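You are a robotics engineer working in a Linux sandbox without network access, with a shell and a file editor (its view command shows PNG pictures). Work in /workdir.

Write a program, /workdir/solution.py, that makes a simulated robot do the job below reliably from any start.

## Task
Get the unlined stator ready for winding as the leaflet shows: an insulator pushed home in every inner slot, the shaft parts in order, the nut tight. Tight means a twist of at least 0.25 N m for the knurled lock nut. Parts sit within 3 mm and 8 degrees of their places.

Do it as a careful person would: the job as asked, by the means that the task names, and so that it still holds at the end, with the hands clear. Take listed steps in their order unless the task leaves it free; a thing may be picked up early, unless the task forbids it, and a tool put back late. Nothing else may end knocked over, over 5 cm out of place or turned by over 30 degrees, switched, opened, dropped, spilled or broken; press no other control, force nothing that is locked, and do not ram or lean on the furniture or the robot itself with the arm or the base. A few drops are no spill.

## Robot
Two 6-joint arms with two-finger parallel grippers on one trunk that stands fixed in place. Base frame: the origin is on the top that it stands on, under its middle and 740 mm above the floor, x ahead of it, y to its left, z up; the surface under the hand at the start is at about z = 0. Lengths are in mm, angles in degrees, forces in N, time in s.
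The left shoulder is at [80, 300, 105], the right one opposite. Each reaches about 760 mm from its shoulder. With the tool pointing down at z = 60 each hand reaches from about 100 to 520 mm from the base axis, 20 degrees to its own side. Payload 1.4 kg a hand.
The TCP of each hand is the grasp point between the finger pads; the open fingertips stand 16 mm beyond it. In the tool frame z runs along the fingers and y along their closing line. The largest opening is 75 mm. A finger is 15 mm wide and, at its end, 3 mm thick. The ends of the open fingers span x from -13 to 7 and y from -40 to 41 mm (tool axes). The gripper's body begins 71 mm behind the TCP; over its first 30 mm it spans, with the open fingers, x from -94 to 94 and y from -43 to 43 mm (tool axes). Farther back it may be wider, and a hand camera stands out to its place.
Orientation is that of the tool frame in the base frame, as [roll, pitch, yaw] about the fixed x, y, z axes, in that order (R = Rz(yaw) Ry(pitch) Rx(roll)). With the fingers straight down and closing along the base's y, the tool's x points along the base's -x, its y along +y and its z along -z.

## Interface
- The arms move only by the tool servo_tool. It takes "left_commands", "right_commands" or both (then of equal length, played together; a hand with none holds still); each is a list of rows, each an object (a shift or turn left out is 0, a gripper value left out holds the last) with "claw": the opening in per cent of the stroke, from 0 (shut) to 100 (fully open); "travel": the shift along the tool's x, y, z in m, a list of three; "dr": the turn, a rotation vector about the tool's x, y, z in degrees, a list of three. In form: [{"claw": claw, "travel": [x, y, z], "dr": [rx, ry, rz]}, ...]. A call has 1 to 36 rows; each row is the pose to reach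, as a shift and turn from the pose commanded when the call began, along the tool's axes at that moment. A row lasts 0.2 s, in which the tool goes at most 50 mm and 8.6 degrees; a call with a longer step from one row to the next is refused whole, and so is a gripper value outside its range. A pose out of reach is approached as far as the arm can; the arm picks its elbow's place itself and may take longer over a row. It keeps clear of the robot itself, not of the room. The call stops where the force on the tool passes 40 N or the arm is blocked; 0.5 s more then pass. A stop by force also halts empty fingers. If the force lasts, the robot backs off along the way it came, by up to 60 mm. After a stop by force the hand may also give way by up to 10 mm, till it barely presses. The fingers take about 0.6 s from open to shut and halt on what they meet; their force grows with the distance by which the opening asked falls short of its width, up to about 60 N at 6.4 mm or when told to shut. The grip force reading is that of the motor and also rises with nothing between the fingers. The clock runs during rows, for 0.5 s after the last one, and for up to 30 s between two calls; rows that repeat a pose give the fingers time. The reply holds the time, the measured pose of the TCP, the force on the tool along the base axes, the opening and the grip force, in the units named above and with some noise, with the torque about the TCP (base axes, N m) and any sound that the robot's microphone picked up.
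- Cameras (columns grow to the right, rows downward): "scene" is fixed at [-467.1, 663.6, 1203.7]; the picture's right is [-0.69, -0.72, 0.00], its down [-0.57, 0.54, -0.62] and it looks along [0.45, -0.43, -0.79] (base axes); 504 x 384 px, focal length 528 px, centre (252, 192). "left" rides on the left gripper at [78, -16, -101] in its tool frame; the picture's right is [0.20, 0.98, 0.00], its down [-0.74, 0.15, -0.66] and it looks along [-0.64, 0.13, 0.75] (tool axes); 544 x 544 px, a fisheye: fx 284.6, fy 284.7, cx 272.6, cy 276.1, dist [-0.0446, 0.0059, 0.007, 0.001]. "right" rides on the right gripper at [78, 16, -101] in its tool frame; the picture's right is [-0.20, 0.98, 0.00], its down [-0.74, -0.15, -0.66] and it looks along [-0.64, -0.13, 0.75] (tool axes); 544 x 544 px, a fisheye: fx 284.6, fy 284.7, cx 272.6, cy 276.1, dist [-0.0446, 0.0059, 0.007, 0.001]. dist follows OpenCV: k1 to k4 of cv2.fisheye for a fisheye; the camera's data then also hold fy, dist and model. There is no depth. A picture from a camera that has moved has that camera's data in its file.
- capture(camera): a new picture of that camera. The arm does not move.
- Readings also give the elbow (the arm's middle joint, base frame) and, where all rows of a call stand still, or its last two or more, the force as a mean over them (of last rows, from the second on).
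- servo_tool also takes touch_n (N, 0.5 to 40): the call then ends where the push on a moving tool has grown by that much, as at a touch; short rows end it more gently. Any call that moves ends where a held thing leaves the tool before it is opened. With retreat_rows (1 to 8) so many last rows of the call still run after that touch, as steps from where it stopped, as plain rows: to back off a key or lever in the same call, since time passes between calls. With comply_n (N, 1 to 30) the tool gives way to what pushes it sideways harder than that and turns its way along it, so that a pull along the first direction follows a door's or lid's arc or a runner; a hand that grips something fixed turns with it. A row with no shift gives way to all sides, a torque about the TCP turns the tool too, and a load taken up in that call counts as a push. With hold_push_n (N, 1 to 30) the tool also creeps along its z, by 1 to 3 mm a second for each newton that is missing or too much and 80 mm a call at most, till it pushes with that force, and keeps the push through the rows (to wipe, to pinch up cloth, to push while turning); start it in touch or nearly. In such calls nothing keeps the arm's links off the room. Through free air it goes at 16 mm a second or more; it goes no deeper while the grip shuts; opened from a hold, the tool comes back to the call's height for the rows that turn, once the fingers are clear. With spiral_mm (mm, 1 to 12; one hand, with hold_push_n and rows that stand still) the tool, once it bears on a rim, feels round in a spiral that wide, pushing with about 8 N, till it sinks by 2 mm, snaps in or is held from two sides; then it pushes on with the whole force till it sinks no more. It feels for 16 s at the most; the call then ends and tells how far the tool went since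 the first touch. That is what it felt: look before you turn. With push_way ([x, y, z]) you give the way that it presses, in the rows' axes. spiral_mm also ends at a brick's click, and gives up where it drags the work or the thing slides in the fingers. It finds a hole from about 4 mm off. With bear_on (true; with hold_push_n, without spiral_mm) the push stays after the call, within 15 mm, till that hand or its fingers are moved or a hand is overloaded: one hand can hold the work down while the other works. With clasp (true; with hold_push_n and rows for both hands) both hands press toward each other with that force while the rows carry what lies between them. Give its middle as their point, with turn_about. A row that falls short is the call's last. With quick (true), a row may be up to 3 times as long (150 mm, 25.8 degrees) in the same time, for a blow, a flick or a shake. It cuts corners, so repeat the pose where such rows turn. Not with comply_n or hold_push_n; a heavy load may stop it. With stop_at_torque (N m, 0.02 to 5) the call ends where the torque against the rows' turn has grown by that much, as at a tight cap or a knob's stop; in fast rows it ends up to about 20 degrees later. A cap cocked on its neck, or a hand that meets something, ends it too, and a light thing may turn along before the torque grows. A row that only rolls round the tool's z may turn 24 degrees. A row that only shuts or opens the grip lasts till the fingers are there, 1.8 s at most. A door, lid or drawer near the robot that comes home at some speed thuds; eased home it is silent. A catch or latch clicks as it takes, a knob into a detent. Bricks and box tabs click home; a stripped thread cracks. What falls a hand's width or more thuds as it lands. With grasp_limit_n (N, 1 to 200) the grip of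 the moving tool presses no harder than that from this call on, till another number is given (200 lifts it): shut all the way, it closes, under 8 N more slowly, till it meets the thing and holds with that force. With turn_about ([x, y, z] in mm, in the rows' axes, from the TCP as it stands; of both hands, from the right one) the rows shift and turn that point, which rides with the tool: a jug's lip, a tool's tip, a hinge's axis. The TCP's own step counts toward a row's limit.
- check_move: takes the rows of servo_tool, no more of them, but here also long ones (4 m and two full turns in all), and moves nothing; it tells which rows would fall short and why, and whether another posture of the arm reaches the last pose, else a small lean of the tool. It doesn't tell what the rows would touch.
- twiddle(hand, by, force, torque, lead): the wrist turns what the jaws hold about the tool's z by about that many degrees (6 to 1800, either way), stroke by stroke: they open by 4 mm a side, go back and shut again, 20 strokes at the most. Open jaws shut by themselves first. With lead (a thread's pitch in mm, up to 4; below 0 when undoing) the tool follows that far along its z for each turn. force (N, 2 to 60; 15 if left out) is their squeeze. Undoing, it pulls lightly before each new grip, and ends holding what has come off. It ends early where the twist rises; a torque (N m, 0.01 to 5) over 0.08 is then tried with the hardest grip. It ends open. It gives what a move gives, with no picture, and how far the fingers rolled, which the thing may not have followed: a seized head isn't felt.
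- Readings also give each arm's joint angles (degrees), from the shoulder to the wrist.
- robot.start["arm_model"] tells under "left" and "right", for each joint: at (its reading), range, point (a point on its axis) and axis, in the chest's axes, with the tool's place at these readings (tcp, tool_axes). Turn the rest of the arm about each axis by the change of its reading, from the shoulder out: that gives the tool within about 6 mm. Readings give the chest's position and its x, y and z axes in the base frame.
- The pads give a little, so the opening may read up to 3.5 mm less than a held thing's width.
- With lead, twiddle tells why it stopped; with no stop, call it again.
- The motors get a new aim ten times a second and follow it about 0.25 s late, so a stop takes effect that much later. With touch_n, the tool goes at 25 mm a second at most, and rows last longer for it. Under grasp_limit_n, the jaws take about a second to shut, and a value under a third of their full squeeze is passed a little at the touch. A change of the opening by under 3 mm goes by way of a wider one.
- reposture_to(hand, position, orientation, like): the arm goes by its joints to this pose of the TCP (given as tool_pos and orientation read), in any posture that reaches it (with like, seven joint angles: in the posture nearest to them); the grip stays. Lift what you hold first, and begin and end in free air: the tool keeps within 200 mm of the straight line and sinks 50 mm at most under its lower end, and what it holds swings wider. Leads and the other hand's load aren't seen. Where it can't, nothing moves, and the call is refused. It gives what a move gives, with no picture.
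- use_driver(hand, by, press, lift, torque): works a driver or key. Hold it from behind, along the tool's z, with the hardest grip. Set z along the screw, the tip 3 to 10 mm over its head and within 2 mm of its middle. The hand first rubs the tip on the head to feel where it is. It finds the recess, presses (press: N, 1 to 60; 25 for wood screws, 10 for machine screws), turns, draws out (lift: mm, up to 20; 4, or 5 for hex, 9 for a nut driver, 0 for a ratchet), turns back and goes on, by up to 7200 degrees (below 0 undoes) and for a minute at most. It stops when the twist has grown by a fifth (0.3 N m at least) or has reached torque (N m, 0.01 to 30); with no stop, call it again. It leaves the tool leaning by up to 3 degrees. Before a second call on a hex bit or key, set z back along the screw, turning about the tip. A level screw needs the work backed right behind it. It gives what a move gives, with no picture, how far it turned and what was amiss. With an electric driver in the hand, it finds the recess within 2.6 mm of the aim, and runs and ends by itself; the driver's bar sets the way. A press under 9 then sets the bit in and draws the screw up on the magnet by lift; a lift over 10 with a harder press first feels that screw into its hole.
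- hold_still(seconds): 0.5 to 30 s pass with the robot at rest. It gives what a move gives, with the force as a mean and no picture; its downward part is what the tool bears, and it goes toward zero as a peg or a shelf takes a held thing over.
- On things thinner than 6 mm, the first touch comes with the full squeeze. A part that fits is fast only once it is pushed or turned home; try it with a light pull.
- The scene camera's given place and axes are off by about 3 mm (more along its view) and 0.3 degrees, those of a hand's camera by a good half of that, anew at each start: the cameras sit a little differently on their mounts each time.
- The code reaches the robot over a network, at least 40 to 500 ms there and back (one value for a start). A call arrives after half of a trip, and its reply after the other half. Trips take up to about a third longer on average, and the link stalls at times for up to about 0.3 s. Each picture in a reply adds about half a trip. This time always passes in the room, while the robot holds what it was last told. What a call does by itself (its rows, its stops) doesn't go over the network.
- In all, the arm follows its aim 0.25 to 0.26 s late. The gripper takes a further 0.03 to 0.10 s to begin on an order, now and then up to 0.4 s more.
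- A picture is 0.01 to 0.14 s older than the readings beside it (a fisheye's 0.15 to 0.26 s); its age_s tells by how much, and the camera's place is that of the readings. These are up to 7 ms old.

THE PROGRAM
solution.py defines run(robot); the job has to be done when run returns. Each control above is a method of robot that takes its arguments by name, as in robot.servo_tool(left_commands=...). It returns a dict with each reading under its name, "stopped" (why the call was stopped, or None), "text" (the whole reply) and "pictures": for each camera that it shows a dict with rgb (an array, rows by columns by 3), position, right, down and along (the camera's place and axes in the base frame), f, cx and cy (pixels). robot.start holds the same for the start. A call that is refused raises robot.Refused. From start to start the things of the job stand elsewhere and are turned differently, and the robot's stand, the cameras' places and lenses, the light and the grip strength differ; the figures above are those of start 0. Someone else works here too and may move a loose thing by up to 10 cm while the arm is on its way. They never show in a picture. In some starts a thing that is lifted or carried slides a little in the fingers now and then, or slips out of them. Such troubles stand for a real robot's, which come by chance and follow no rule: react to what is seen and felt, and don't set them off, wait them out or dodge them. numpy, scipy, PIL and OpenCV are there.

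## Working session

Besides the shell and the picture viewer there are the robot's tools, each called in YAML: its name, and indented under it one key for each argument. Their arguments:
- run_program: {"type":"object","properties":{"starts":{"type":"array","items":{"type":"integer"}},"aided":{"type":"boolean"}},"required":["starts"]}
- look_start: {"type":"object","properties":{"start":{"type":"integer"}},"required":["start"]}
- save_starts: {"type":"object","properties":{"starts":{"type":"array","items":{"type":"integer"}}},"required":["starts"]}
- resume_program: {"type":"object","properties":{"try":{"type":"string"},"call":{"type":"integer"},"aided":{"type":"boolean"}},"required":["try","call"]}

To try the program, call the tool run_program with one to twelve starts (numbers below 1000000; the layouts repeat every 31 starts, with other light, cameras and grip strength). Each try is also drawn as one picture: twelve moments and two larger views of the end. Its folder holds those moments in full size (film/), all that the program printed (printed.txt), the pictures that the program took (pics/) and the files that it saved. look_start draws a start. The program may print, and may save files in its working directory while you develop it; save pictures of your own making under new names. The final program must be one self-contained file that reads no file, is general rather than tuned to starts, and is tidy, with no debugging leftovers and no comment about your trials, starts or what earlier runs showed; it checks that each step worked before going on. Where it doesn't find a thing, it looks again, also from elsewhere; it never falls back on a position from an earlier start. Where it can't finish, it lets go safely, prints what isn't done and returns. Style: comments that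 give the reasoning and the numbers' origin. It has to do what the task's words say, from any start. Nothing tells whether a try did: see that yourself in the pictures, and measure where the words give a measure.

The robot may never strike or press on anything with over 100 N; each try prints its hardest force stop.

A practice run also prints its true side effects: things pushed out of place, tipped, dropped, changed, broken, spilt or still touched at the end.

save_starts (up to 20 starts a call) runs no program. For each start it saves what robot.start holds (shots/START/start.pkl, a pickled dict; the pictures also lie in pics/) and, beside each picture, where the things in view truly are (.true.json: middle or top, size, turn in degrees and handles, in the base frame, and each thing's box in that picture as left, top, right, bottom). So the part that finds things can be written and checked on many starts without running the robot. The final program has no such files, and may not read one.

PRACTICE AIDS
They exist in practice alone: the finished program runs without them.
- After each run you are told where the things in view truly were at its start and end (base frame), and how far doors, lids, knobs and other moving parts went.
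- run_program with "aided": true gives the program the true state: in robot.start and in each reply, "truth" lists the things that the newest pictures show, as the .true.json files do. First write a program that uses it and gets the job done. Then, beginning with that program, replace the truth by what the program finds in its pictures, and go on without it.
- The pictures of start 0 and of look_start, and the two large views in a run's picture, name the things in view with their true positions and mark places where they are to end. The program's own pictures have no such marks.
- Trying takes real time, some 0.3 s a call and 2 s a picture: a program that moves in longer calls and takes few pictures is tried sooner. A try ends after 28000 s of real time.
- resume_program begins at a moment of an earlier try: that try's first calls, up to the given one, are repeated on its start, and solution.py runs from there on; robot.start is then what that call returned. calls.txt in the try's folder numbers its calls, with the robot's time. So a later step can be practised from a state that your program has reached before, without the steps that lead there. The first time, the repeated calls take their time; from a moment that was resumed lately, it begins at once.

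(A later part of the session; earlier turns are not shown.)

View /workdir/tmp/a.png

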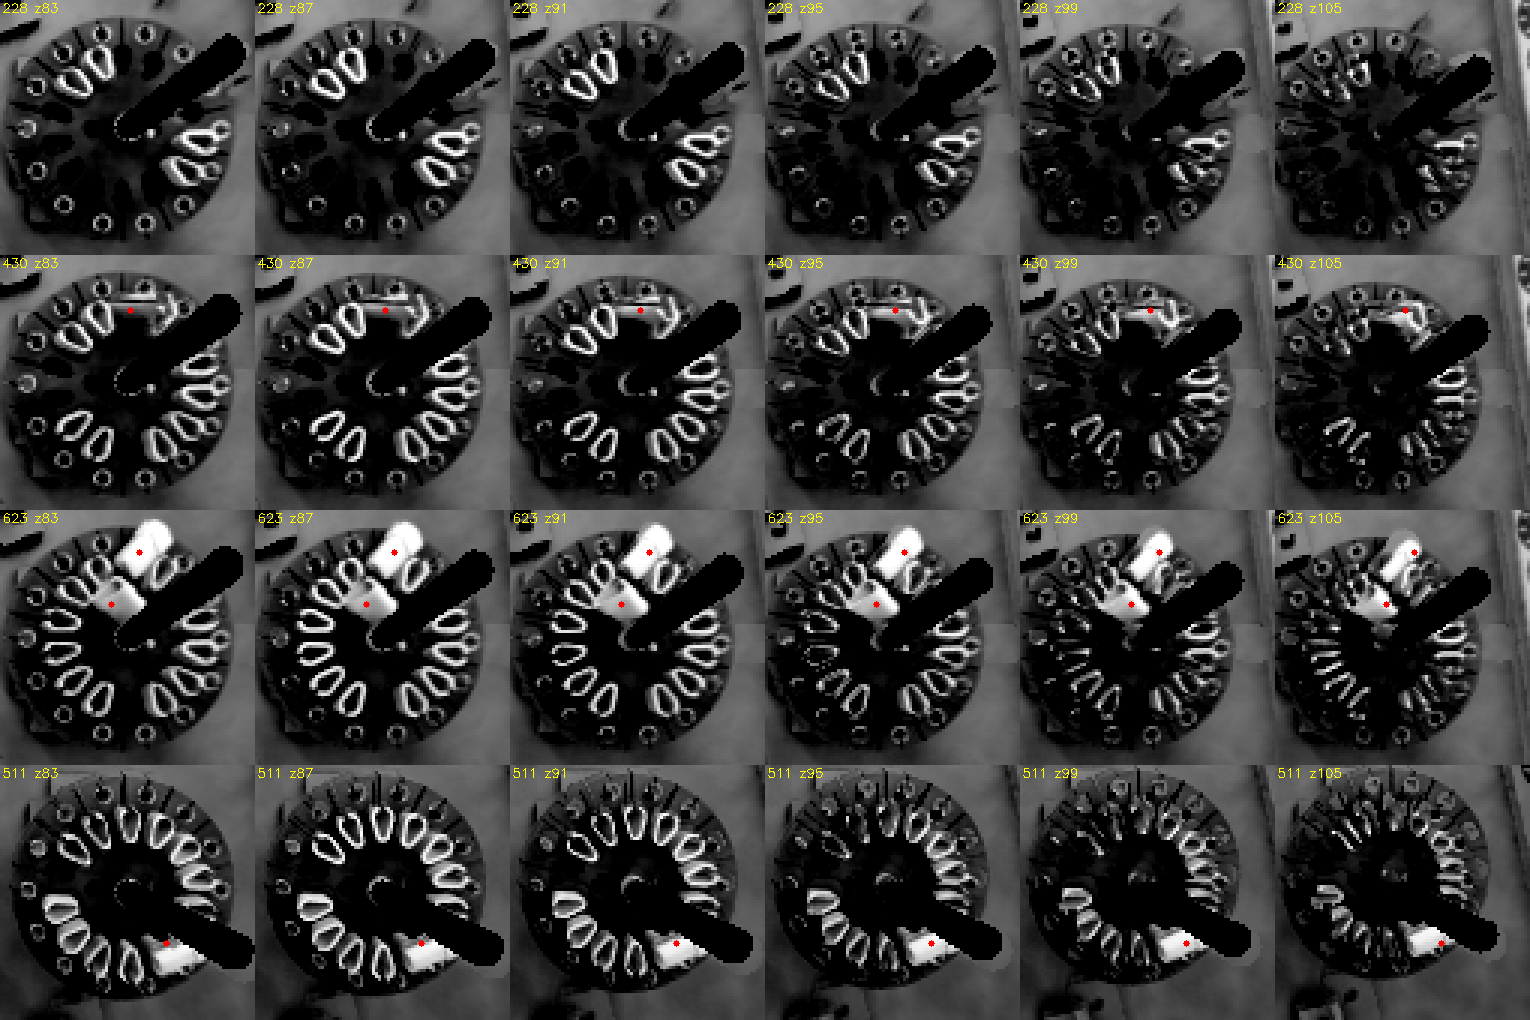

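```bash
cd /workdir; wc -l src/*.py; cat mk.sh; ls runs | tail -20
```

```text
   161 src/a_geometry.py
   123 src/b_shapes.py
   172 src/c_vision.py
   205 src/d_parts.py
   232 src/e_arm.py
    65 src/f_calibrate.py
   332 src/g_scene.py
   426 src/h_plan.py
   636 src/i_job.py
  2352 total
#!/bin/sh
# usage: mk.sh [dev files...]   (no arguments: the clean final build)
cd /workdir
if [ $# -eq 0 ]; then cat src/*.py | grep -v '#DBG$' > solution.py; else cat src/*.py "$@" > solution.py; fi
python3 -c "import ast;ast.parse(open('solution.py').read())" && wc -l solution.py
027_start45
027_start47
027_start48
027_start50
027_start52
027_start53
027_start56
027_start60
028_start33
028_start42
028_start44
028_start46
028_start49
028_start51
028_start54
028_start55
028_start57
028_start58
028_start59
028_start61
```

```bash
cd /workdir; cat src/a_geometry.py src/b_shapes.py
```

```text
import collections
import contextlib
import functools
import itertools
import math
import re

import cv2
import numpy as np
from scipy.optimize import least_squares, linear_sum_assignment
from scipy.spatial import ConvexHull
from scipy.spatial.transform import Rotation

# Lengths are in mm and angles in degrees throughout.

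# ---------------------------------------------------------------- geometry

UP = np.array([0.0, 0.0, 1.0])
DOWN = np.diag([-1.0, 1.0, -1.0])      # tool axes with the fingers straight down


def rot_x(a):
    c, s = math.cos(math.radians(a)), math.sin(math.radians(a))
    return np.array([[1, 0, 0], [0, c, -s], [0, s, c]])


def rot_y(a):
    c, s = math.cos(math.radians(a)), math.sin(math.radians(a))
    return np.array([[c, 0, s], [0, 1, 0], [-s, 0, c]])


def rot_z(a):
    c, s = math.cos(math.radians(a)), math.sin(math.radians(a))
    return np.array([[c, -s, 0], [s, c, 0], [0, 0, 1]])


def from_rotvec(v):
    return cv2.Rodrigues(np.radians(np.asarray(v, float)))[0]


def to_rotvec(R):
    return Rotation.from_matrix(R).as_rotvec(degrees=True)


def norm(v):
    return float(np.linalg.norm(v))


def wrap(a, period=360.0):
    return (a + period / 2) % period - period / 2


def heading(v):
    return math.degrees(math.atan2(v[1], v[0]))


def polar(radius, angle):
    a = np.radians(angle)
    return np.stack([radius * np.cos(a), radius * np.sin(a), 0 * a * radius], -1)


class Pose:
    """A rigid frame: place p and axes R (as columns)."""

    def __init__(self, p, R=np.eye(3)):
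        self.p, self.R = np.array(p, float), R

    def __mul__(self, other):
        return Pose(self.p + self.R @ other.p, self.R @ other.R)

    def inv(self):
        return Pose(-self.R.T @ self.p, self.R.T)

    def out(self, points):
        """Points given in this frame, in the parent frame."""
        return np.asarray(points, float) @ self.R.T + self.p

    def into(self, points):
        return (np.asarray(points, float) - self.p) @ self.R

    def moved(self, shift):
        return Pose(self.p + shift, self.R)

    def nudged(self, x):
        """Shifted by x[:3] and turned about its own origin by the rotation vector x[3:]."""
        return Pose(self.p + x[:3], from_rotvec(x[3:6]) @ self.R)

    def toward(self, other, t):
        turn = from_rotvec(t * to_rotvec(other.R @ self.R.T))
        return Pose(self.p + t * (other.p - self.p), turn @ self.R)

    def apart(self, other):
        return norm(self.p - other.p), norm(to_rotvec(self.R @ other.R.T))


# -------------------------------------------------------------- kinematics
# Link lengths and joint ranges are those of robot.start["arm_model"], taken at the
# readings (0, 0, 90, 0, 90, 0). The two arms mirror each other; side is +1 for the left.

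JOINT_LOW = np.array([-148.0, -88, 2, -88, 2, -118])
JOINT_HIGH = np.array([173.0, 118, 175, 88, 178, 118])
FLANGE = np.array([[0, 0, 1.0], [0, 1, 0], [-1, 0, 0]])


def shoulder(side):
    return np.array([60.0, 300.0 * side, 105.0])


def chain(side, q):
    """The tool's pose, a point on each joint's axis, and the axes."""
    R1 = rot_z(-side * q[0])
    p2 = shoulder(side) + 20 * R1[:, 0]
    p3 = p2 + 264 * (R1 @ rot_y(q[1]))[:, 2]
    p4 = p3 + R1 @ rot_y(q[1] + q[2] - 90) @ [245, 0, 60]
    R4 = R1 @ rot_y(q[1] + q[2] + q[3] - 90)
    p5 = p4 + 74 * R4[:, 0]
    R5 = R4 @ rot_z(side * (q[4] - 90))
    R6 = R5 @ rot_x(-side * q[5])
    axes = [-side * UP, R1[:, 1], R1[:, 1], R1[:, 1], side * R4[:, 2], -side * R5[:, 0]]
    return (Pose(p5 + R6 @ [166.3, 0, -44], R6 @ FLANGE),
            np.array([shoulder(side), p2, p3, p4, p5, p5]), np.array(axes))


def forward(side, q):
    return chain(side, q)[0]


def inverse(side, pose):
    """Joint angles (elbow up) for a tool pose, or None if it lies too far off."""
    wrist = pose.p - 166.3 * pose.R[:, 2] - 44 * pose.R[:, 0] - shoulder(side)
    azimuth = heading(wrist)
    M = rot_z(-azimuth) @ pose.R @ FLANGE.T
    pitch = wrap(heading([M[0, 0], -M[2, 0]]) - 90) + 90
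    sway = math.degrees(math.asin(max(-1.0, min(1.0, M[1, 0]))))
    M = rot_z(-sway) @ rot_y(-pitch) @ M
    r = math.hypot(wrist[0], wrist[1]) - 20 - 74 * math.cos(math.radians(pitch))
    z = wrist[2] + 74 * math.sin(math.radians(pitch))
    span = math.hypot(r, z)
    cosine = (264 ** 2 + span ** 2 - 245 ** 2 - 60 ** 2) / (2 * 264 * span)
    if abs(cosine) > 1:
        return None
    q2 = math.atan2(r, z) - math.acos(cosine)
    forearm = heading([r - 264 * math.sin(q2), 264 * math.cos(q2) - z]) + heading([245, 60])
    q2 = math.degrees(q2)
    return np.array([-side * azimuth, q2, forearm - q2 + 90, pitch - forearm,
                     90 + side * sway, -side * heading([M[1, 1], M[2, 1]])])


def joint_room(q):
    """Degrees left before the nearest end of a joint's range."""
    return -180.0 if q is None else float(min((q - JOINT_LOW).min(), (JOINT_HIGH - q).min()))


def camera_mount(side):
    """The hand camera in the tool frame, as specified."""
    u, _, v = np.linalg.svd([[0.2030 * side, -0.7385, -0.6430],
                             [0.9792, 0.1535 * side, 0.1328 * side],
                             [0.0, -0.6566, 0.7543]])
    return Pose([78.0, -16.0 * side, -101.0], u @ v)


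# ------------------------------------------------------------------ shapes
# Sizes were measured in hand-camera pictures, against the arms' own travel.

SLOTS = 14
SLOT_STEP = 360.0 / SLOTS
CORE_RADIUS, CORE_BOTTOM, CORE_TOP = 76.0, 58.0, 78.5
EYELET_CIRCLE, EYELET_RADIUS = 65.6, 5.3       # the white liners of the outer slots, flush with the core
SLOT_CIRCLE = 50.1                     # the middle of each inner slot's wide end
SHAFT_RADIUS, SHAFT_TOP = 7.5, 164.0
EYELETS = polar(EYELET_CIRCLE, np.arange(SLOTS) * SLOT_STEP) + CORE_TOP * UP


def circle(radius):
    return polar(radius, np.arange(0, 360, 10.0))


def teardrop(radius):
    """An insulator's outline round the middle of its wide end; the narrow end lies toward -x."""
    flank = 90 + TAPER
    return np.r_[polar(radius, np.linspace(-flank, flank, 15)),
                 polar(radius - 3.1, np.linspace(flank, 360 - flank, 9)) - [TEARDROP_LENGTH, 0, 0]]


def resting_axes(down):
    """The axes of a part that rests with this direction of its own frame down."""
    down = np.array(down) / norm(down)
    axis = np.cross(UP, down)
    return from_rotvec((axis / norm(axis) if norm(axis) else np.array([1, 0, 0]))
                       * math.degrees(math.acos(-down[2])))


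class Shape:
    """A kind of part. Its frame has the origin in its foot and z along its bore.

    tint weighs the logs of red, green and blue so that the part is lighter than all that lies
    round it, by about contrast; downs are the directions on which it can rest.
    """

    def __init__(self, name, layers, bore, tint, contrast, downs, period=0.0):
        self.name, self.bore, self.tint, self.contrast, self.period = name, bore, tint, contrast, period
        self.solids = [np.r_[outline + low * UP, outline + high * UP] for outline, low, high in layers]
        self.corners = np.concatenate(self.solids)
        self.middle = (self.corners.min(0) + self.corners.max(0)) / 2
        self.height, self.radius = self.corners[:, 2].max(), self.corners[:, 0].max()
        self.rests = [resting_axes(down) for down in downs]

    def resting(self, R, middle, floor):
        """The pose with these axes that has its middle over that point and lies on the floor."""
        p = middle - R @ self.middle
        return Pose([p[0], p[1], floor - (self.corners @ R[2]).min()], R)


def ring(name, diameter, height, bore, tint, contrast, period=0.0):
    return Shape(name, [(circle(diameter / 2), 0, height)], circle(bore / 2), tint, contrast,
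                 [(0, 0, -1), (1, 0, 0)], period)


TEARDROP_LENGTH, TAPER = 11.9, 15.0    # between the middles of the two round ends; a flank's slant
BODY_LENGTH = 21.5                     # what goes into the slot; the cuff stays above the core
WHITE = (0.5, -2.0, 2.5)
# Lying, an insulator rests on its cuff and its foot, so 3.7 degrees off level.
INSULATOR = Shape("insulator", [(teardrop(7.4), BODY_LENGTH, 32.0), (teardrop(6.0), 0, BODY_LENGTH)],
                  teardrop(4.8), WHITE, 0.5,
                  [(0, 0, -1), (-0.26, 0.97, -0.065), (-0.26, -0.97, -0.065), (1, 0, -0.065), (0, 0, 1)], 360.0)
CUFF = Shape("cuff", [(teardrop(7.4), BODY_LENGTH, 32.0)], teardrop(4.8), WHITE, 0.5, [])     # what shows of one in its slot
GUARD = ring("red hub guard", 52, 12, 19.5, (1, -1, 0), 0.9)
SPACER = ring("brass spacer", 24.5, 34, 15.5, (0.6, 0.4, -1), 0.7)
PLATE = ring("green index plate", 53, 10, 15.5, (-0.3, 1.6, -0.8), 0.6, SLOT_STEP)
COLLAR = ring("black collar", 30, 20, 15.5, (0.8, -1.8, 0), 1.0)
NUT = ring("lock nut", 36, 14, 15.0, (1.0, -1.2, 1.2), 0.5)
SHAFT_PARTS = [GUARD, SPACER, PLATE, COLLAR, NUT]      # in the leaflet's order
COLOURED = [GUARD, SPACER, PLATE]
WEIGHTS = {INSULATOR: 0.0, GUARD: 0.25, SPACER: 0.75, PLATE: 1.0, COLLAR: 0.6, NUT: 0.7}   # N, from the wrist's sag


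class Solids:
    """Some convex bodies, each given by its corners."""

    def __init__(self, bodies):
        faces = [np.unique(ConvexHull(body).equations.round(5), axis=0) for body in bodies]
        self.corners, self.faces = np.concatenate(bodies), np.concatenate(faces)
        self.firsts = np.cumsum([0] + [len(f) for f in faces[:-1]])

    def outside(self, points):
        return points @ self.faces[:, :3].T + self.faces[:, 3]

    def gap(self, points):
        """How far the nearest of these points is from the bodies, or a little less."""
        return float(np.maximum.reduceat(self.outside(points), self.firsts, 1).min()) if len(points) else 99.0

    def hide(self, eye, points, margin):
        """Which points lie behind one of the bodies, grown by margin, as seen from eye."""
        near, far = self.outside(eye) - margin, self.outside(points) - margin
        cross = near / (near - far + 1e-9)
        enter = np.maximum.reduceat(np.where(far < near, cross, 0), self.firsts, 1)
        leave = np.minimum.reduceat(np.where(far >= near, cross, 1), self.firsts, 1)
        return (enter < np.minimum(leave, 1)).any(1)


def block(xs, ys, zs):
    return np.array(list(itertools.product(xs, ys, zs)), float)


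def finger_bodies(opening):
    """The fingers in the tool frame: flat wedges, 3 mm thick at the tip and 25 mm at the root."""
    profile = [(6, 16), (10, -65), (-97, -65), (-97, -53), (-9, 16)]
    finger = np.array([(x, opening / 2 + thick * (3 + 0.28 * (16 - z)), z) for x, z in profile for thick in (0, 1)])
    return [finger, finger * [1, -1, 1], block((-100, 10), (-43, 43), (-65, -101))]


@functools.cache
def fingers(opening):
    return Solids(finger_bodies(opening))


@functools.cache
def hand(side, opening):
    """The whole hand in the tool frame: fingers and palm, wrist, camera and its stalk."""
    wrist = np.array([[x - 44, y, z] for x, y, _ in polar(36.0, np.arange(0, 360, 45.0)) for z in (-100, -200)])
    return Solids(finger_bodies(opening) + [wrist, block((68, 110), (-31 * side, -side), (-97, -139)),
                                            block((-20, 72), (-31 * side, 15 * side), (-108, -139))])
```

```bash
cd /workdir; cat src/h_plan.py
```

```text
# ---------------------------------------------------------------- planning

FINGERTIP = block((-5.5, 6), (0,), (16,))
# What the robot keeps a hand away from on its own arm, as fitted to check_move's answers: the foot
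# and the shoulder's drum, which turn with the first joint, and the upper arm.
HOUSING = np.concatenate([polar(49.0, np.arange(-90, 91, 12.0)) - z * UP for z in (45, 57, 69)]
                         + [polar(r, np.arange(-90, 121, 15.0))[:, [0, 2, 1]] + [20, y, 0]
                            for r, y in ((43, -21), (43, -7), (43, 7), (43, 21), (28, -21), (28, 21))])
UPPER_ARM = np.r_[block((25,), (-30, -15, 0, 15, 30), range(8, 270, 12)), block((10, -5), (-30, 30), range(8, 270, 12))]
PARKED_ARM = np.r_[column(62, -100, 45, 10), column(90, 45, 300, 12)]
LEVERS = np.radians([290.0, 290, 290, 166, 166, 100])     # mm that the hand goes for a degree of each joint
TILT, SLIDE = 11.0, 6.0                         # how a part is tilted and set off as it feels for its hole
INSERT_DEPTH = 9.0                              # deeper, the fingertips would be among the other cuffs
HOVER = 35.0                                    # from here the camera sees a held part over the shaft's top
PUSH_OPENING = 4.0                              # both tips are then too wide for a cuff, and too close for its wall
ASLANT = 5.0                                    # the cost of a grasp in which the part may turn
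NUT_GRIP_LEVEL = 155.5                          # fingertips here hold the nut over all of its way down


def turned(pose, yaw):
    return pose * Pose([0, 0, 0], rot_z(yaw))


def clearance(arm, angles, opening, cloud, load=None):
    """The least gap in mm between the hand, with its load, and these points, its own arm or the bench.

    The fingertips themselves may come down to the bench.
    """
    tool, body = arm.place(angles), hand(arm.side, round(opening))
    q = angles - arm.model.errors[OFFSET]
    as_read, joints, _ = chain(arm.side, q)
    gap = min([(abs(q - barred) * LEVERS).max() - 15 for barred in arm.barred], default=99.0)

    def near(points):
        return points[(abs(points - [5, 0, -75]) < [135, 95, 155]).all(1)]

    if norm((tool.p - shoulder(arm.side))[:2]) < 280:
        # The robot goes by its readings, and its margin leaves about 6 mm for their errors.
        own = Pose(shoulder(arm.side), rot_z(-arm.side * q[0])).out(np.r_[HOUSING, UPPER_ARM @ rot_y(q[1]).T + [20, 0, 0]])
        gap = min(gap, body.gap(near(as_read.into(own))) - 2, body.gap(near(tool.into(own))) + 6)
    if norm((tool.p - shoulder(-arm.side))[:2]) < 350:
        cloud = np.r_[cloud, PARKED_ARM + shoulder(-arm.side)]
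    # The forearm, about 64 mm wide, has to pass the mast and the other arm.
    reach = max((joints[3:5] - joints[0])[:, :2], key=norm)
    for post, radius in ((-joints[0, :2], 24), ((shoulder(-arm.side) - joints[0])[:2], 90)):
        gap = min(gap, norm(post - np.clip(post @ reach / (reach @ reach), 0, 1) * reach) - radius - 32)
    points = near(tool.into(cloud))
    bench = tool.out(body.corners[body.corners[:, 2] < 10])[:, 2].min()
    return min(gap, body.gap(points), bench, 99.0 if load is None else load.gap(points))


def raised(arm, tool, height=0.0):
    """Joint angles that put the tool this much higher, pitched outward as far as the reach asks."""
    out = heading(tool.p - shoulder(arm.side))
    for pitch in range(0, 60, 3):
        for pulled_in in (0, 1.5 * pitch):
            R = rot_z(out) @ rot_y(-pitch) @ rot_z(-out) @ tool.R
            angles = arm.solve(Pose(tool.p + height * UP - polar(pulled_in, out), R))
            if arm.room(angles) > 1:
                return angles
    return None


def overlook(arm, above, opening, cloud):
    """Joint angles near this pose from which the camera looks down on the part, as steeply as there is room."""
    lean = math.degrees(math.asin(-above.R[2, 0]))
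    for back in np.arange(lean - 10, 0, -8):
        angles = raised(arm, above * Pose(PINCH, rot_y(back)) * Pose(-PINCH))
        if angles is not None and clearance(arm, angles, opening, cloud) > 12:
            return angles
    return raised(arm, above)


def route(arm, start, goal, cloud, load=None):
    """Corners of a way between these joint angles that keeps well clear of all, or None.

    The hand goes up, across, and down; the lowest such way with room is taken.
    """
    opening, lowest = max(arm.opening, arm.claw), FINGERTIP if load is None else load.corners

    def gap(angles):
        return min(clearance(arm, angles, opening, cloud, load), arm.place(angles).out(lowest)[:, 2].min())

    def shortfall(corners, need):
        return max([need - gap(q) for a, b in zip(corners, corners[1:]) for q in arm.between(a, b, 14, 5)] + [0])

    def climb(angles, level, need):
        """The way up to that level and what it lacks in room. If straight up is tight, it steps aside or slants."""
        tool, ways = arm.place(angles), []
        count = math.ceil((level - tool.p[2]) / 50)
        asides = polar(1.0, heading(tool.p - shoulder(arm.side)) + np.array([0, 60, 300, 120, 240, 180, 30, 330, 90, 270, 150, 210]))
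        for first, slant in [(0 * UP, 0 * UP)] + [(0 * UP, 30 * way) for way in asides[:6]] + [(60 * way, 0 * UP) for way in asides]:
            steps = [raised(arm, tool.moved(first * part)) for part in (0.5, 1) if first.any() and count > 0] \
                + [raised(arm, tool.moved(first + (i + 0.5) * slant), (level - tool.p[2]) * (i + 1) / count) for i in range(count)]
            steps = [angles] + [step for step in steps if step is not None]
            ways.append((shortfall(steps, need), steps))
            if ways[-1][0] <= 0:
                break
        return min(ways, key=lambda way: way[0])

    best = 9.0, None
    ends = [min(12.0, gap(angles) - 1) for angles in (start, goal)]
    for level in (0, 110, 150, 205, 245) if ends[1] > -4 else ():
        (lack_up, up), (lack_down, down) = climb(start, level, ends[0]), climb(goal, level, ends[1])
        tight, down = max(lack_up, lack_down), down[::-1]
        middle = (up[-1] + down[0]) / 2
        for across in ([], [np.r_[middle[0], PARK[1:4], middle[4:]]]):
            # The arm trails its command and cuts corners by up to 15 mm.
            short = max(2 * tight, shortfall([up[-1]] + across + [down[0]], 20.0 if level else max(12.0, min(ends))) / 2)
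            if short < best[0]:
                best = short, up[1:] + across + down
            if short <= 0:
                return best[1]
    return best[1]


class Grasp:
    """A way to hold a part: the tool's pose in the part's frame, with what the jaws then span."""

    def __init__(self, shape, rest, yaw, lean, point, cost, fits=False, tip_height=None):
        """For the part resting with these axes, pinch this point of it with the hand turned by yaw and
        leaning to its camera's side. Only a grasp that fits leaves the part free to go to its place."""
        R, point = rot_z(yaw) @ rot_y(-lean) @ DOWN, rest @ point
        if tip_height is not None:
            point[2] = (shape.corners @ rest[2]).min() + tip_height - ((FINGERTIP - PINCH) @ R[2]).min()
        across = shape.corners @ rest.T @ R[:, 1]
        point += R[:, 1] * ((across.max() + across.min()) / 2 - point @ R[:, 1])
        self.tool = Pose([0, 0, 0], rest.T) * Pose(point - R @ PINCH, R)
        self.width, self.cost, self.fits = np.ptp(across), cost, fits
        self.opening = min(75.0, self.width + 14)


@functools.cache
def grasps(shape):
    level, found = np.eye(3), []
    if shape is INSULATOR:
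        # Best by the wide end of the cuff, with the camera toward the shaft. On the near side of the stator
        # the wrist can't turn so far. There the broad backs of the fingers clear the shaft at a lean of 34
        # degrees, and their thick roots, with the cuff held by its two ends, at a lean of -24 degrees.
        for yaw, twist, lean in itertools.product((0, 180), (0, 13, -13), (5, 8, 11, 0, 18, 34, -12, -24, -33)):
            found.append(Grasp(shape, level, yaw + twist, lean, [0, 0, 27.5], 0.02 * (abs(lean - 8) + abs(twist)), True))
        # Between two round ends, a cuff that isn't square to the jaws may be squeezed out.
        for yaw, twist, lean in itertools.product((90, 270), (0, 18, -18), (0, 18, 34, -12, -24, -33)):
            found.append(Grasp(shape, level, yaw + twist, lean, [-4.4, 0, 27], 0.6 + 0.02 * abs(lean) + abs(twist) / 6, lean < 0))
        # Gripped aslant, it may turn in the jaws, so that is only for getting it out of a tight spot.
        for yaw, lean in itertools.product((45, 135, 225, 315), (0, -12, -24, -33)):
            found.append(Grasp(shape, level, yaw, lean, [-4.4, 0, 27], ASLANT))
    else:
        # The guard is held high, so that the fingertips stay above the cuffs until it is centred.
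        tip_height = 5.5 if shape is GUARD else max(2.0, shape.height - 13)
        for lean in (12, 16, 20, 28, 8, 4, 0, 36, -6, -12, -18, -24, -33):
            found.append(Grasp(shape, level, 0, lean, [0, 0, 0], 0.02 * abs(lean - 12), True, tip_height))
    for rest in shape.rests[1:4]:
        cuff = heading(rest[:, 2]) + 180
        # Leaning by 42.5 degrees the camera just clears the bench, and so do the fingers' backs
        # once the part has been turned upright.
        for turn, end in ((0, max(shape.height - 6, shape.middle[2])), (180, 6.0))[:1 + (shape is INSULATOR)]:
            found.append(Grasp(shape, rest, cuff + turn, 42.5, [shape.middle[0], 0, end], 0.5, tip_height=1.2))
        for turn, lean in itertools.product((0, 180, 90, 270), (0, 25, -20, 38)):
            found.append(Grasp(shape, rest, cuff + turn, lean, shape.middle, 0.5 + 0.02 * abs(lean) + turn % 180 / 180, tip_height=1.5))
    return found


def twins(shape, pose):
    """The poses in which a part is the same to the jaws as in this one."""
    if shape is INSULATOR:
        return [pose]
    ends = [Pose([0, 0, 0])] + [Pose(shape.height * UP, rot_x(180))] * int(pose.R[2, 2] < 0.9)
    return [pose * end * Pose([0, 0, 0], rot_z(yaw)) for end in ends for yaw in range(0, 360, 12)]


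def tilted(shape, mouth, tilt, slide, depth):
    """A part at the mouth of its slot or at the shaft's top, with its toe down and this deep, and drawn
    back by slide from what the toe is to meet. The toe is an insulator's narrow end, or a bore's edge."""
    toe, back = (-14.8, 1) if shape is INSULATOR else (-SHAFT_RADIUS, -0.5)
    R = rot_y(-tilt)
    return mouth * Pose([toe + back * slide, 0, -depth] - R @ [toe, 0, 0], R)


# The tool's pose on a resting part, and the shifts to a near and a far point of the way there and back.
Approach = collections.namedtuple("Approach", "cost tool near far")


class Step:
    """Take a thing with this arm and grasp to a slot (its number), the shaft (None) or a pose on the bench."""

    def __init__(self, thing, arm, grasp, target):
        self.thing, self.arm, self.grasp, self.target = thing, arm, grasp, target
        self.tool, self.tries = grasp.tool, 0          # the tool in the part's frame, as last seen

    @property
    def hold(self):
        return self.arm, self.grasp

    @property
    def slid(self):
        """Whether the part sits in the jaws too differently from what was planned to be fitted."""
        middles, axes = zip(*((tool.into(self.thing.shape.middle), tool.R[2]) for tool in (self.tool, self.grasp.tool)))
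        return norm(np.subtract(*middles)) > 6.5 or np.dot(*axes) < math.cos(math.radians(10))

    @property
    def load(self):
        """A box round the held part, in the tool frame."""
        corners = self.thing.shape.corners
        return Solids([self.tool.into(block(*zip(corners.min(0), corners.max(0))))])


class Planner:
    """Chooses arm, grasp and slot. A hold is a pair of arm and grasp; costs are small where all has room."""

    def __init__(self, scene, arms):
        self.scene, self.arms = scene, arms
        self.tables, self.failed = {}, collections.Counter()
        self.daring = 0.0                  # mm taken off the gap asked for round a part in a tight spot

    def ease(self, arm, tools, opening, cloud, room=4.0, gap=2.5, above=None):
        """The cost of going through these tool poses, or None if the arm can't.

        above is one more, which the tool need not keep to where the reach asks it to pitch.
        """
        postures = []
        for tool in tools:
            postures.append(arm.solve(tool))
            if arm.room(postures[-1]) < room:
                return None
        gaps, room = [], min(map(arm.room, postures))
        for angles in itertools.chain(postures, (raised(arm, tool) for tool in [above] if tool)):
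            gaps.append(-99.0 if angles is None else clearance(arm, angles, opening, cloud))
            if gaps[-1] < gap:
                return None
        # Costs rise ever more steeply as the gap or a joint's room runs out. With the elbow under
        # 55 degrees the arm is nearly straight, and comes to rest less exactly.
        return np.interp(min(gaps), (-3, 3, 10), (5, 1.4, 0)) + np.interp(room, (0, 2.5, 7, 15), (3, 1.3, 0.25, 0)) \
            + 0.04 * max(0.0, 55 - postures[0][2])

    def ways_out(self, arm, tool, floor):
        """The ways to lift a part, each as the shifts to two points on it: straight up, along the fingers,
        or aslant from under the stator's rim or the arm's shoulder.

        At the first point the tallest part is still under that rim. Off a rack's peg it has to go straight.
        """
        aways = [(tool.p - centre)[:2] for centre in (self.scene.stator.p, shoulder(arm.side))]
        ways = [UP, tool.R[:, 2] / tool.R[2, 2]] + [UP + polar(0.7, heading(away)) for away in aways if norm(away) < 200]
        return [(24 * UP if floor == RACK_TOP else 22 * way, 45 * way) for way in ways]

    def on_bench(self, hold, shape, pose, floor, cloud, room=3.0, gap=2.5):
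        """The cheapest Approach for a hold to take up or put down a resting part, or None."""
        (arm, grasp), options, top = hold, [], pose.out(shape.corners)[:, 2].max()
        for twin in twins(shape, pose):
            tool = twin * grasp.tool
            tips = tool.out(FINGERTIP)[:, 2].min()
            # The jaws have to close level, on a hand that leans by 45 degrees at most.
            if abs(tool.R[2, 1]) < 0.09 and tool.R[2, 2] < -0.7 and tips > floor - 1 \
                    and (least := self.ease(arm, [tool], grasp.opening, cloud, room, gap)) is not None:
                for near, far in self.ways_out(arm, tool, floor):
                    # On a slanting way the open jaws, 7 mm off the part, must not sweep it along.
                    sweep = abs(near @ tool.R[:, 1]) * (top - tips) / near[2]
                    near[:2] /= max(1.0, sweep / 6)
                    cost = self.ease(arm, [tool, tool.moved(near)], grasp.opening, cloud, room, gap, tool.moved(far))
                    if cost is not None:
                        options.append(Approach(cost + grasp.cost + 0.01 * norm(far[:2]), tool, near, far))
                        if cost < least + 0.3:
                            break
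        return min(options, key=lambda option: option.cost, default=None)

    def in_slot(self, arm, tool_in_part, k):
        slot = self.scene.slot(k)
        parts = [tilted(INSULATOR, slot, *way) for way in ((TILT, 0, 3), (0, 0, INSERT_DEPTH + 2), (0, 0, 2), (TILT, SLIDE, -12))]
        return self.ease(arm, [part * tool_in_part for part in parts], 22, self.scene.fixtures(), 1.0, 1.5,
                         slot.moved(HOVER * UP) * tool_in_part)

    def push_hold(self, k, last_arm):
        """The arm, and the tool's pose in the slot's frame, with the fingertips on the wide end of a seated cuff.

        The hand stays nearly upright, as a tip that leans would wedge in the bore.
        """
        slot, cloud, options = self.scene.slot(k), self.scene.fixtures(), []
        for yaw, lean in itertools.product(range(0, 360, 15), (0, 6, 12, -6, -12, 18)):
            R = rot_z(yaw) @ rot_y(-lean) @ DOWN
            tips = FINGERTIP @ R.T
            home = Pose([-1 - tips[:, 0].mean(), -tips[:, 1].mean(), INSULATOR.height - BODY_LENGTH - tips[:, 2].min()], R)
            options += [(lean ** 2 / 180 + 0.01 * (slot * home).apart(arm.tool)[1] + 3 * (arm is not last_arm), arm, home)
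                        for arm in self.arms]
        best = math.inf, None, None
        for cost, arm, home in sorted(options, key=lambda option: option[0]):
            if cost < best[0]:
                low, high, above = ((slot * home).moved(h * UP) for h in (-2, 20, HOVER))
                ease = self.ease(arm, [low, high], PUSH_OPENING, cloud, 1.0, 2.0, above)
                if ease is not None and cost + ease < best[0]:
                    best = cost + ease, arm, home
        return best[1:]

    def on_shaft(self, arm, tool_in_part, shape, turns):
        """The cost of threading a part on the shaft, for each of these turns that works."""
        seat, cloud, costs = self.scene.seat(shape), self.scene.fixtures(), {}
        for turn in turns:
            part = seat * Pose([0, 0, 0], rot_z(turn))
            tools = [part.moved((z - seat.p[2]) * UP) * tool_in_part for z in (SHAFT_TOP + 20, SHAFT_TOP - 8, seat.p[2])]
            cost = self.ease(arm, tools, 2 * shape.radius + 4, cloud, 2.0, 2.0)
            if cost is not None:
                costs[turn] = cost
        return costs

    def stroke(self, arm, tool_in_part, level):
        """The longest run of turns about the shaft, clockwise and 6 degrees apart, that a hand on the nut
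        can go through with the nut's foot at that level. A nearly straight elbow (14 degrees) is too slack."""
        cloud, runs = self.scene.fixtures(), [[]]
        behind = heading(shoulder(arm.side) - self.scene.stator.p) - heading(self.scene.stator.R[:, 0])
        for turn in behind - np.arange(0, 360, 6.0):
            tool = turned(self.scene.stator, turn).moved(level * UP) * tool_in_part
            if self.ease(arm, [tool], 48, cloud, 4.0) is not None and arm.solve(tool)[2] > 42:
                runs[-1].append(turn)
            else:
                runs.append([])
        return max(runs, key=len)

    def nut_hold(self, last_arm):
        """The arm, the grasp and the turns that give the longest strokes on the nut."""
        options = []
        for arm, lean in itertools.product(self.arms, (8, 14, 20, 28, 36)):
            tool = Grasp(NUT, np.eye(3), 0, lean, [0, 0, 0], 0, tip_height=0.0).tool
            turns = self.stroke(arm, tool, NUT_GRIP_LEVEL)
            options.append((len(turns) - 0.15 * lean + 2 * (arm is last_arm), arm, tool, turns))
        return max(options, key=lambda option: option[0])[1:]

    def goals(self, shape):
        """For each hold that can bring such a part to a free place, the cost for each place.

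        A hold that suits a place much worse than the best one does is left out, as a regrasp is safer.
        """
        key = shape, self.scene.stator
        if key not in self.tables:
            table = {}
            for arm, grasp in itertools.product(self.arms, grasps(shape)):
                if grasp.fits and shape is INSULATOR:
                    table |= {((arm, grasp), k): self.in_slot(arm, grasp.tool, k) for k in range(SLOTS)}
                elif grasp.fits and (costs := self.on_shaft(arm, grasp.tool, shape, np.arange(SLOTS) * SLOT_STEP)):
                    # The nut needs room for its strokes, too.
                    table[(arm, grasp), None] = min(costs.values()) + (8 if shape is NUT else 1) / len(costs)
            self.tables[key] = {way: cost for way, cost in table.items() if cost is not None}
        goals = collections.defaultdict(dict)
        for place in {None, *range(SLOTS)} - self.scene.lined:
            costs = {hold: cost + self.failed[hold, k] for (hold, k), cost in self.tables[key].items() if k == place}
            least = min((cost + hold[1].cost for hold, cost in costs.items()), default=0.0)
            for hold, cost in costs.items():
                if cost + hold[1].cost < least + 2.5 + 2 * self.daring:
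                    goals[hold][place] = cost
        return goals

    def pickups(self, thing, holds):
        cloud = self.scene.obstacles(thing)
        ways = {hold: self.on_bench(hold, thing.shape, thing.pose, thing.floor, cloud, 3.0, 2.5 - self.daring) for hold in holds}
        return {hold: way.cost + 1.5 * self.failed[thing, hold] for hold, way in ways.items()
                if way is not None and self.failed[thing, hold] < 3}

    def direct(self, things, last_arm):
        """The best step that brings one of these things straight to its place, or None.

        Things and places are matched as a whole, so that few are left for which a regrasp is needed.
        """
        goals = self.goals(things[0].shape)
        places = list({k for costs in goals.values() for k in costs})
        none = 20.0
        costs, holds = np.full((len(things), len(places)), none), {}
        for i, thing in enumerate(things):
            for hold, cost in self.pickups(thing, goals).items():
                for j, k in enumerate(places):
                    if cost + goals[hold].get(k, none) < costs[i, j]:
                        costs[i, j], holds[i, j] = cost + goals[hold][k], hold
        pairs = [pair for pair in zip(*linear_sum_assignment(costs)) if pair in holds]
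        if not pairs:
            return None
        i, j = min(pairs, key=lambda pair: costs[pair] + 1.5 * (holds[pair][0] is not last_arm) + 2 * things[pair[0]].failures)
        return Step(things[i], *holds[i, j], places[j])

    def stages(self, thing):
        """Poses on free spots of the bench in which the thing can wait for another grasp."""
        shape, upness = thing.shape, thing.pose.R[2, 2]
        rests = [np.eye(3)] + ([] if upness > 0.9 else [thing.pose.R] if upness > -0.9 else shape.rests[1:3])
        return [shape.resting(rot_z(yaw) @ R, spot, 0.0) for spot in self.scene.free_spots(thing) for R in rests
                for yaw in range(0, 360 if shape is INSULATOR or R[2, 2] < 0.9 else 1, 30)]

    def relay(self, thing, holding=None):
        """The first step of the shortest chain of regrasps that ends with the thing in its place, or None.

        The rest of the chain is kept with the thing, so that the next plan can only be shorter.
        """
        goals, stages, cloud = self.goals(thing.shape), self.stages(thing) + thing.chain, self.scene.obstacles(thing)
        holds = list(itertools.product(self.arms, grasps(thing.shape)))

        @functools.cache
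        def cost_at(hold, stage):
            way = self.on_bench(hold, thing.shape, stage, 0.0, cloud, 6.0, 3.5)
            return math.inf if way is None else way.cost

        def cheapest(options):
            return min(options, key=lambda option: option[0], default=(math.inf, None))

        def possible(options):
            return {key: option for key, option in options.items() if option[0] < math.inf}

        firsts = {holding: 0.0} if holding else self.pickups(thing, holds)
        in_hand = {hold: (cost, []) for hold, cost in firsts.items()}
        for _ in range(3):
            put_down = possible({stage: cheapest((cost + cost_at(hold, stage), chain + [(hold, stage)])
                                                 for hold, (cost, chain) in in_hand.items()) for stage in stages})
            cost, chain = cheapest((cost + cost_at(hold, stage) + min(goals[hold].values()), chain)
                                   for stage, (cost, chain) in put_down.items() for hold in goals)
            if cost < math.inf:
                thing.chain = [stage for _, stage in chain[1:]]
                return Step(thing, *chain[0][0], chain[0][1])
            in_hand = possible({hold: cheapest((cost + cost_at(hold, stage), chain) for stage, (cost, chain) in put_down.items())
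                                for hold in holds})
        return None

    def next_step(self, shape, last_arm):
        """The next step for a part of this kind; the gaps asked for are cut only if there is no other."""
        things = sorted((t for t in self.scene.things if t.shape is shape), key=lambda t: (t.failures, not t.upright))
        for self.daring in (0.0, 2.5, 5.0) if things else ():
            step = self.direct(things, last_arm)
            for thing in things:
                step = step or self.relay(thing)
            if step is not None:
                return step
        return None
```

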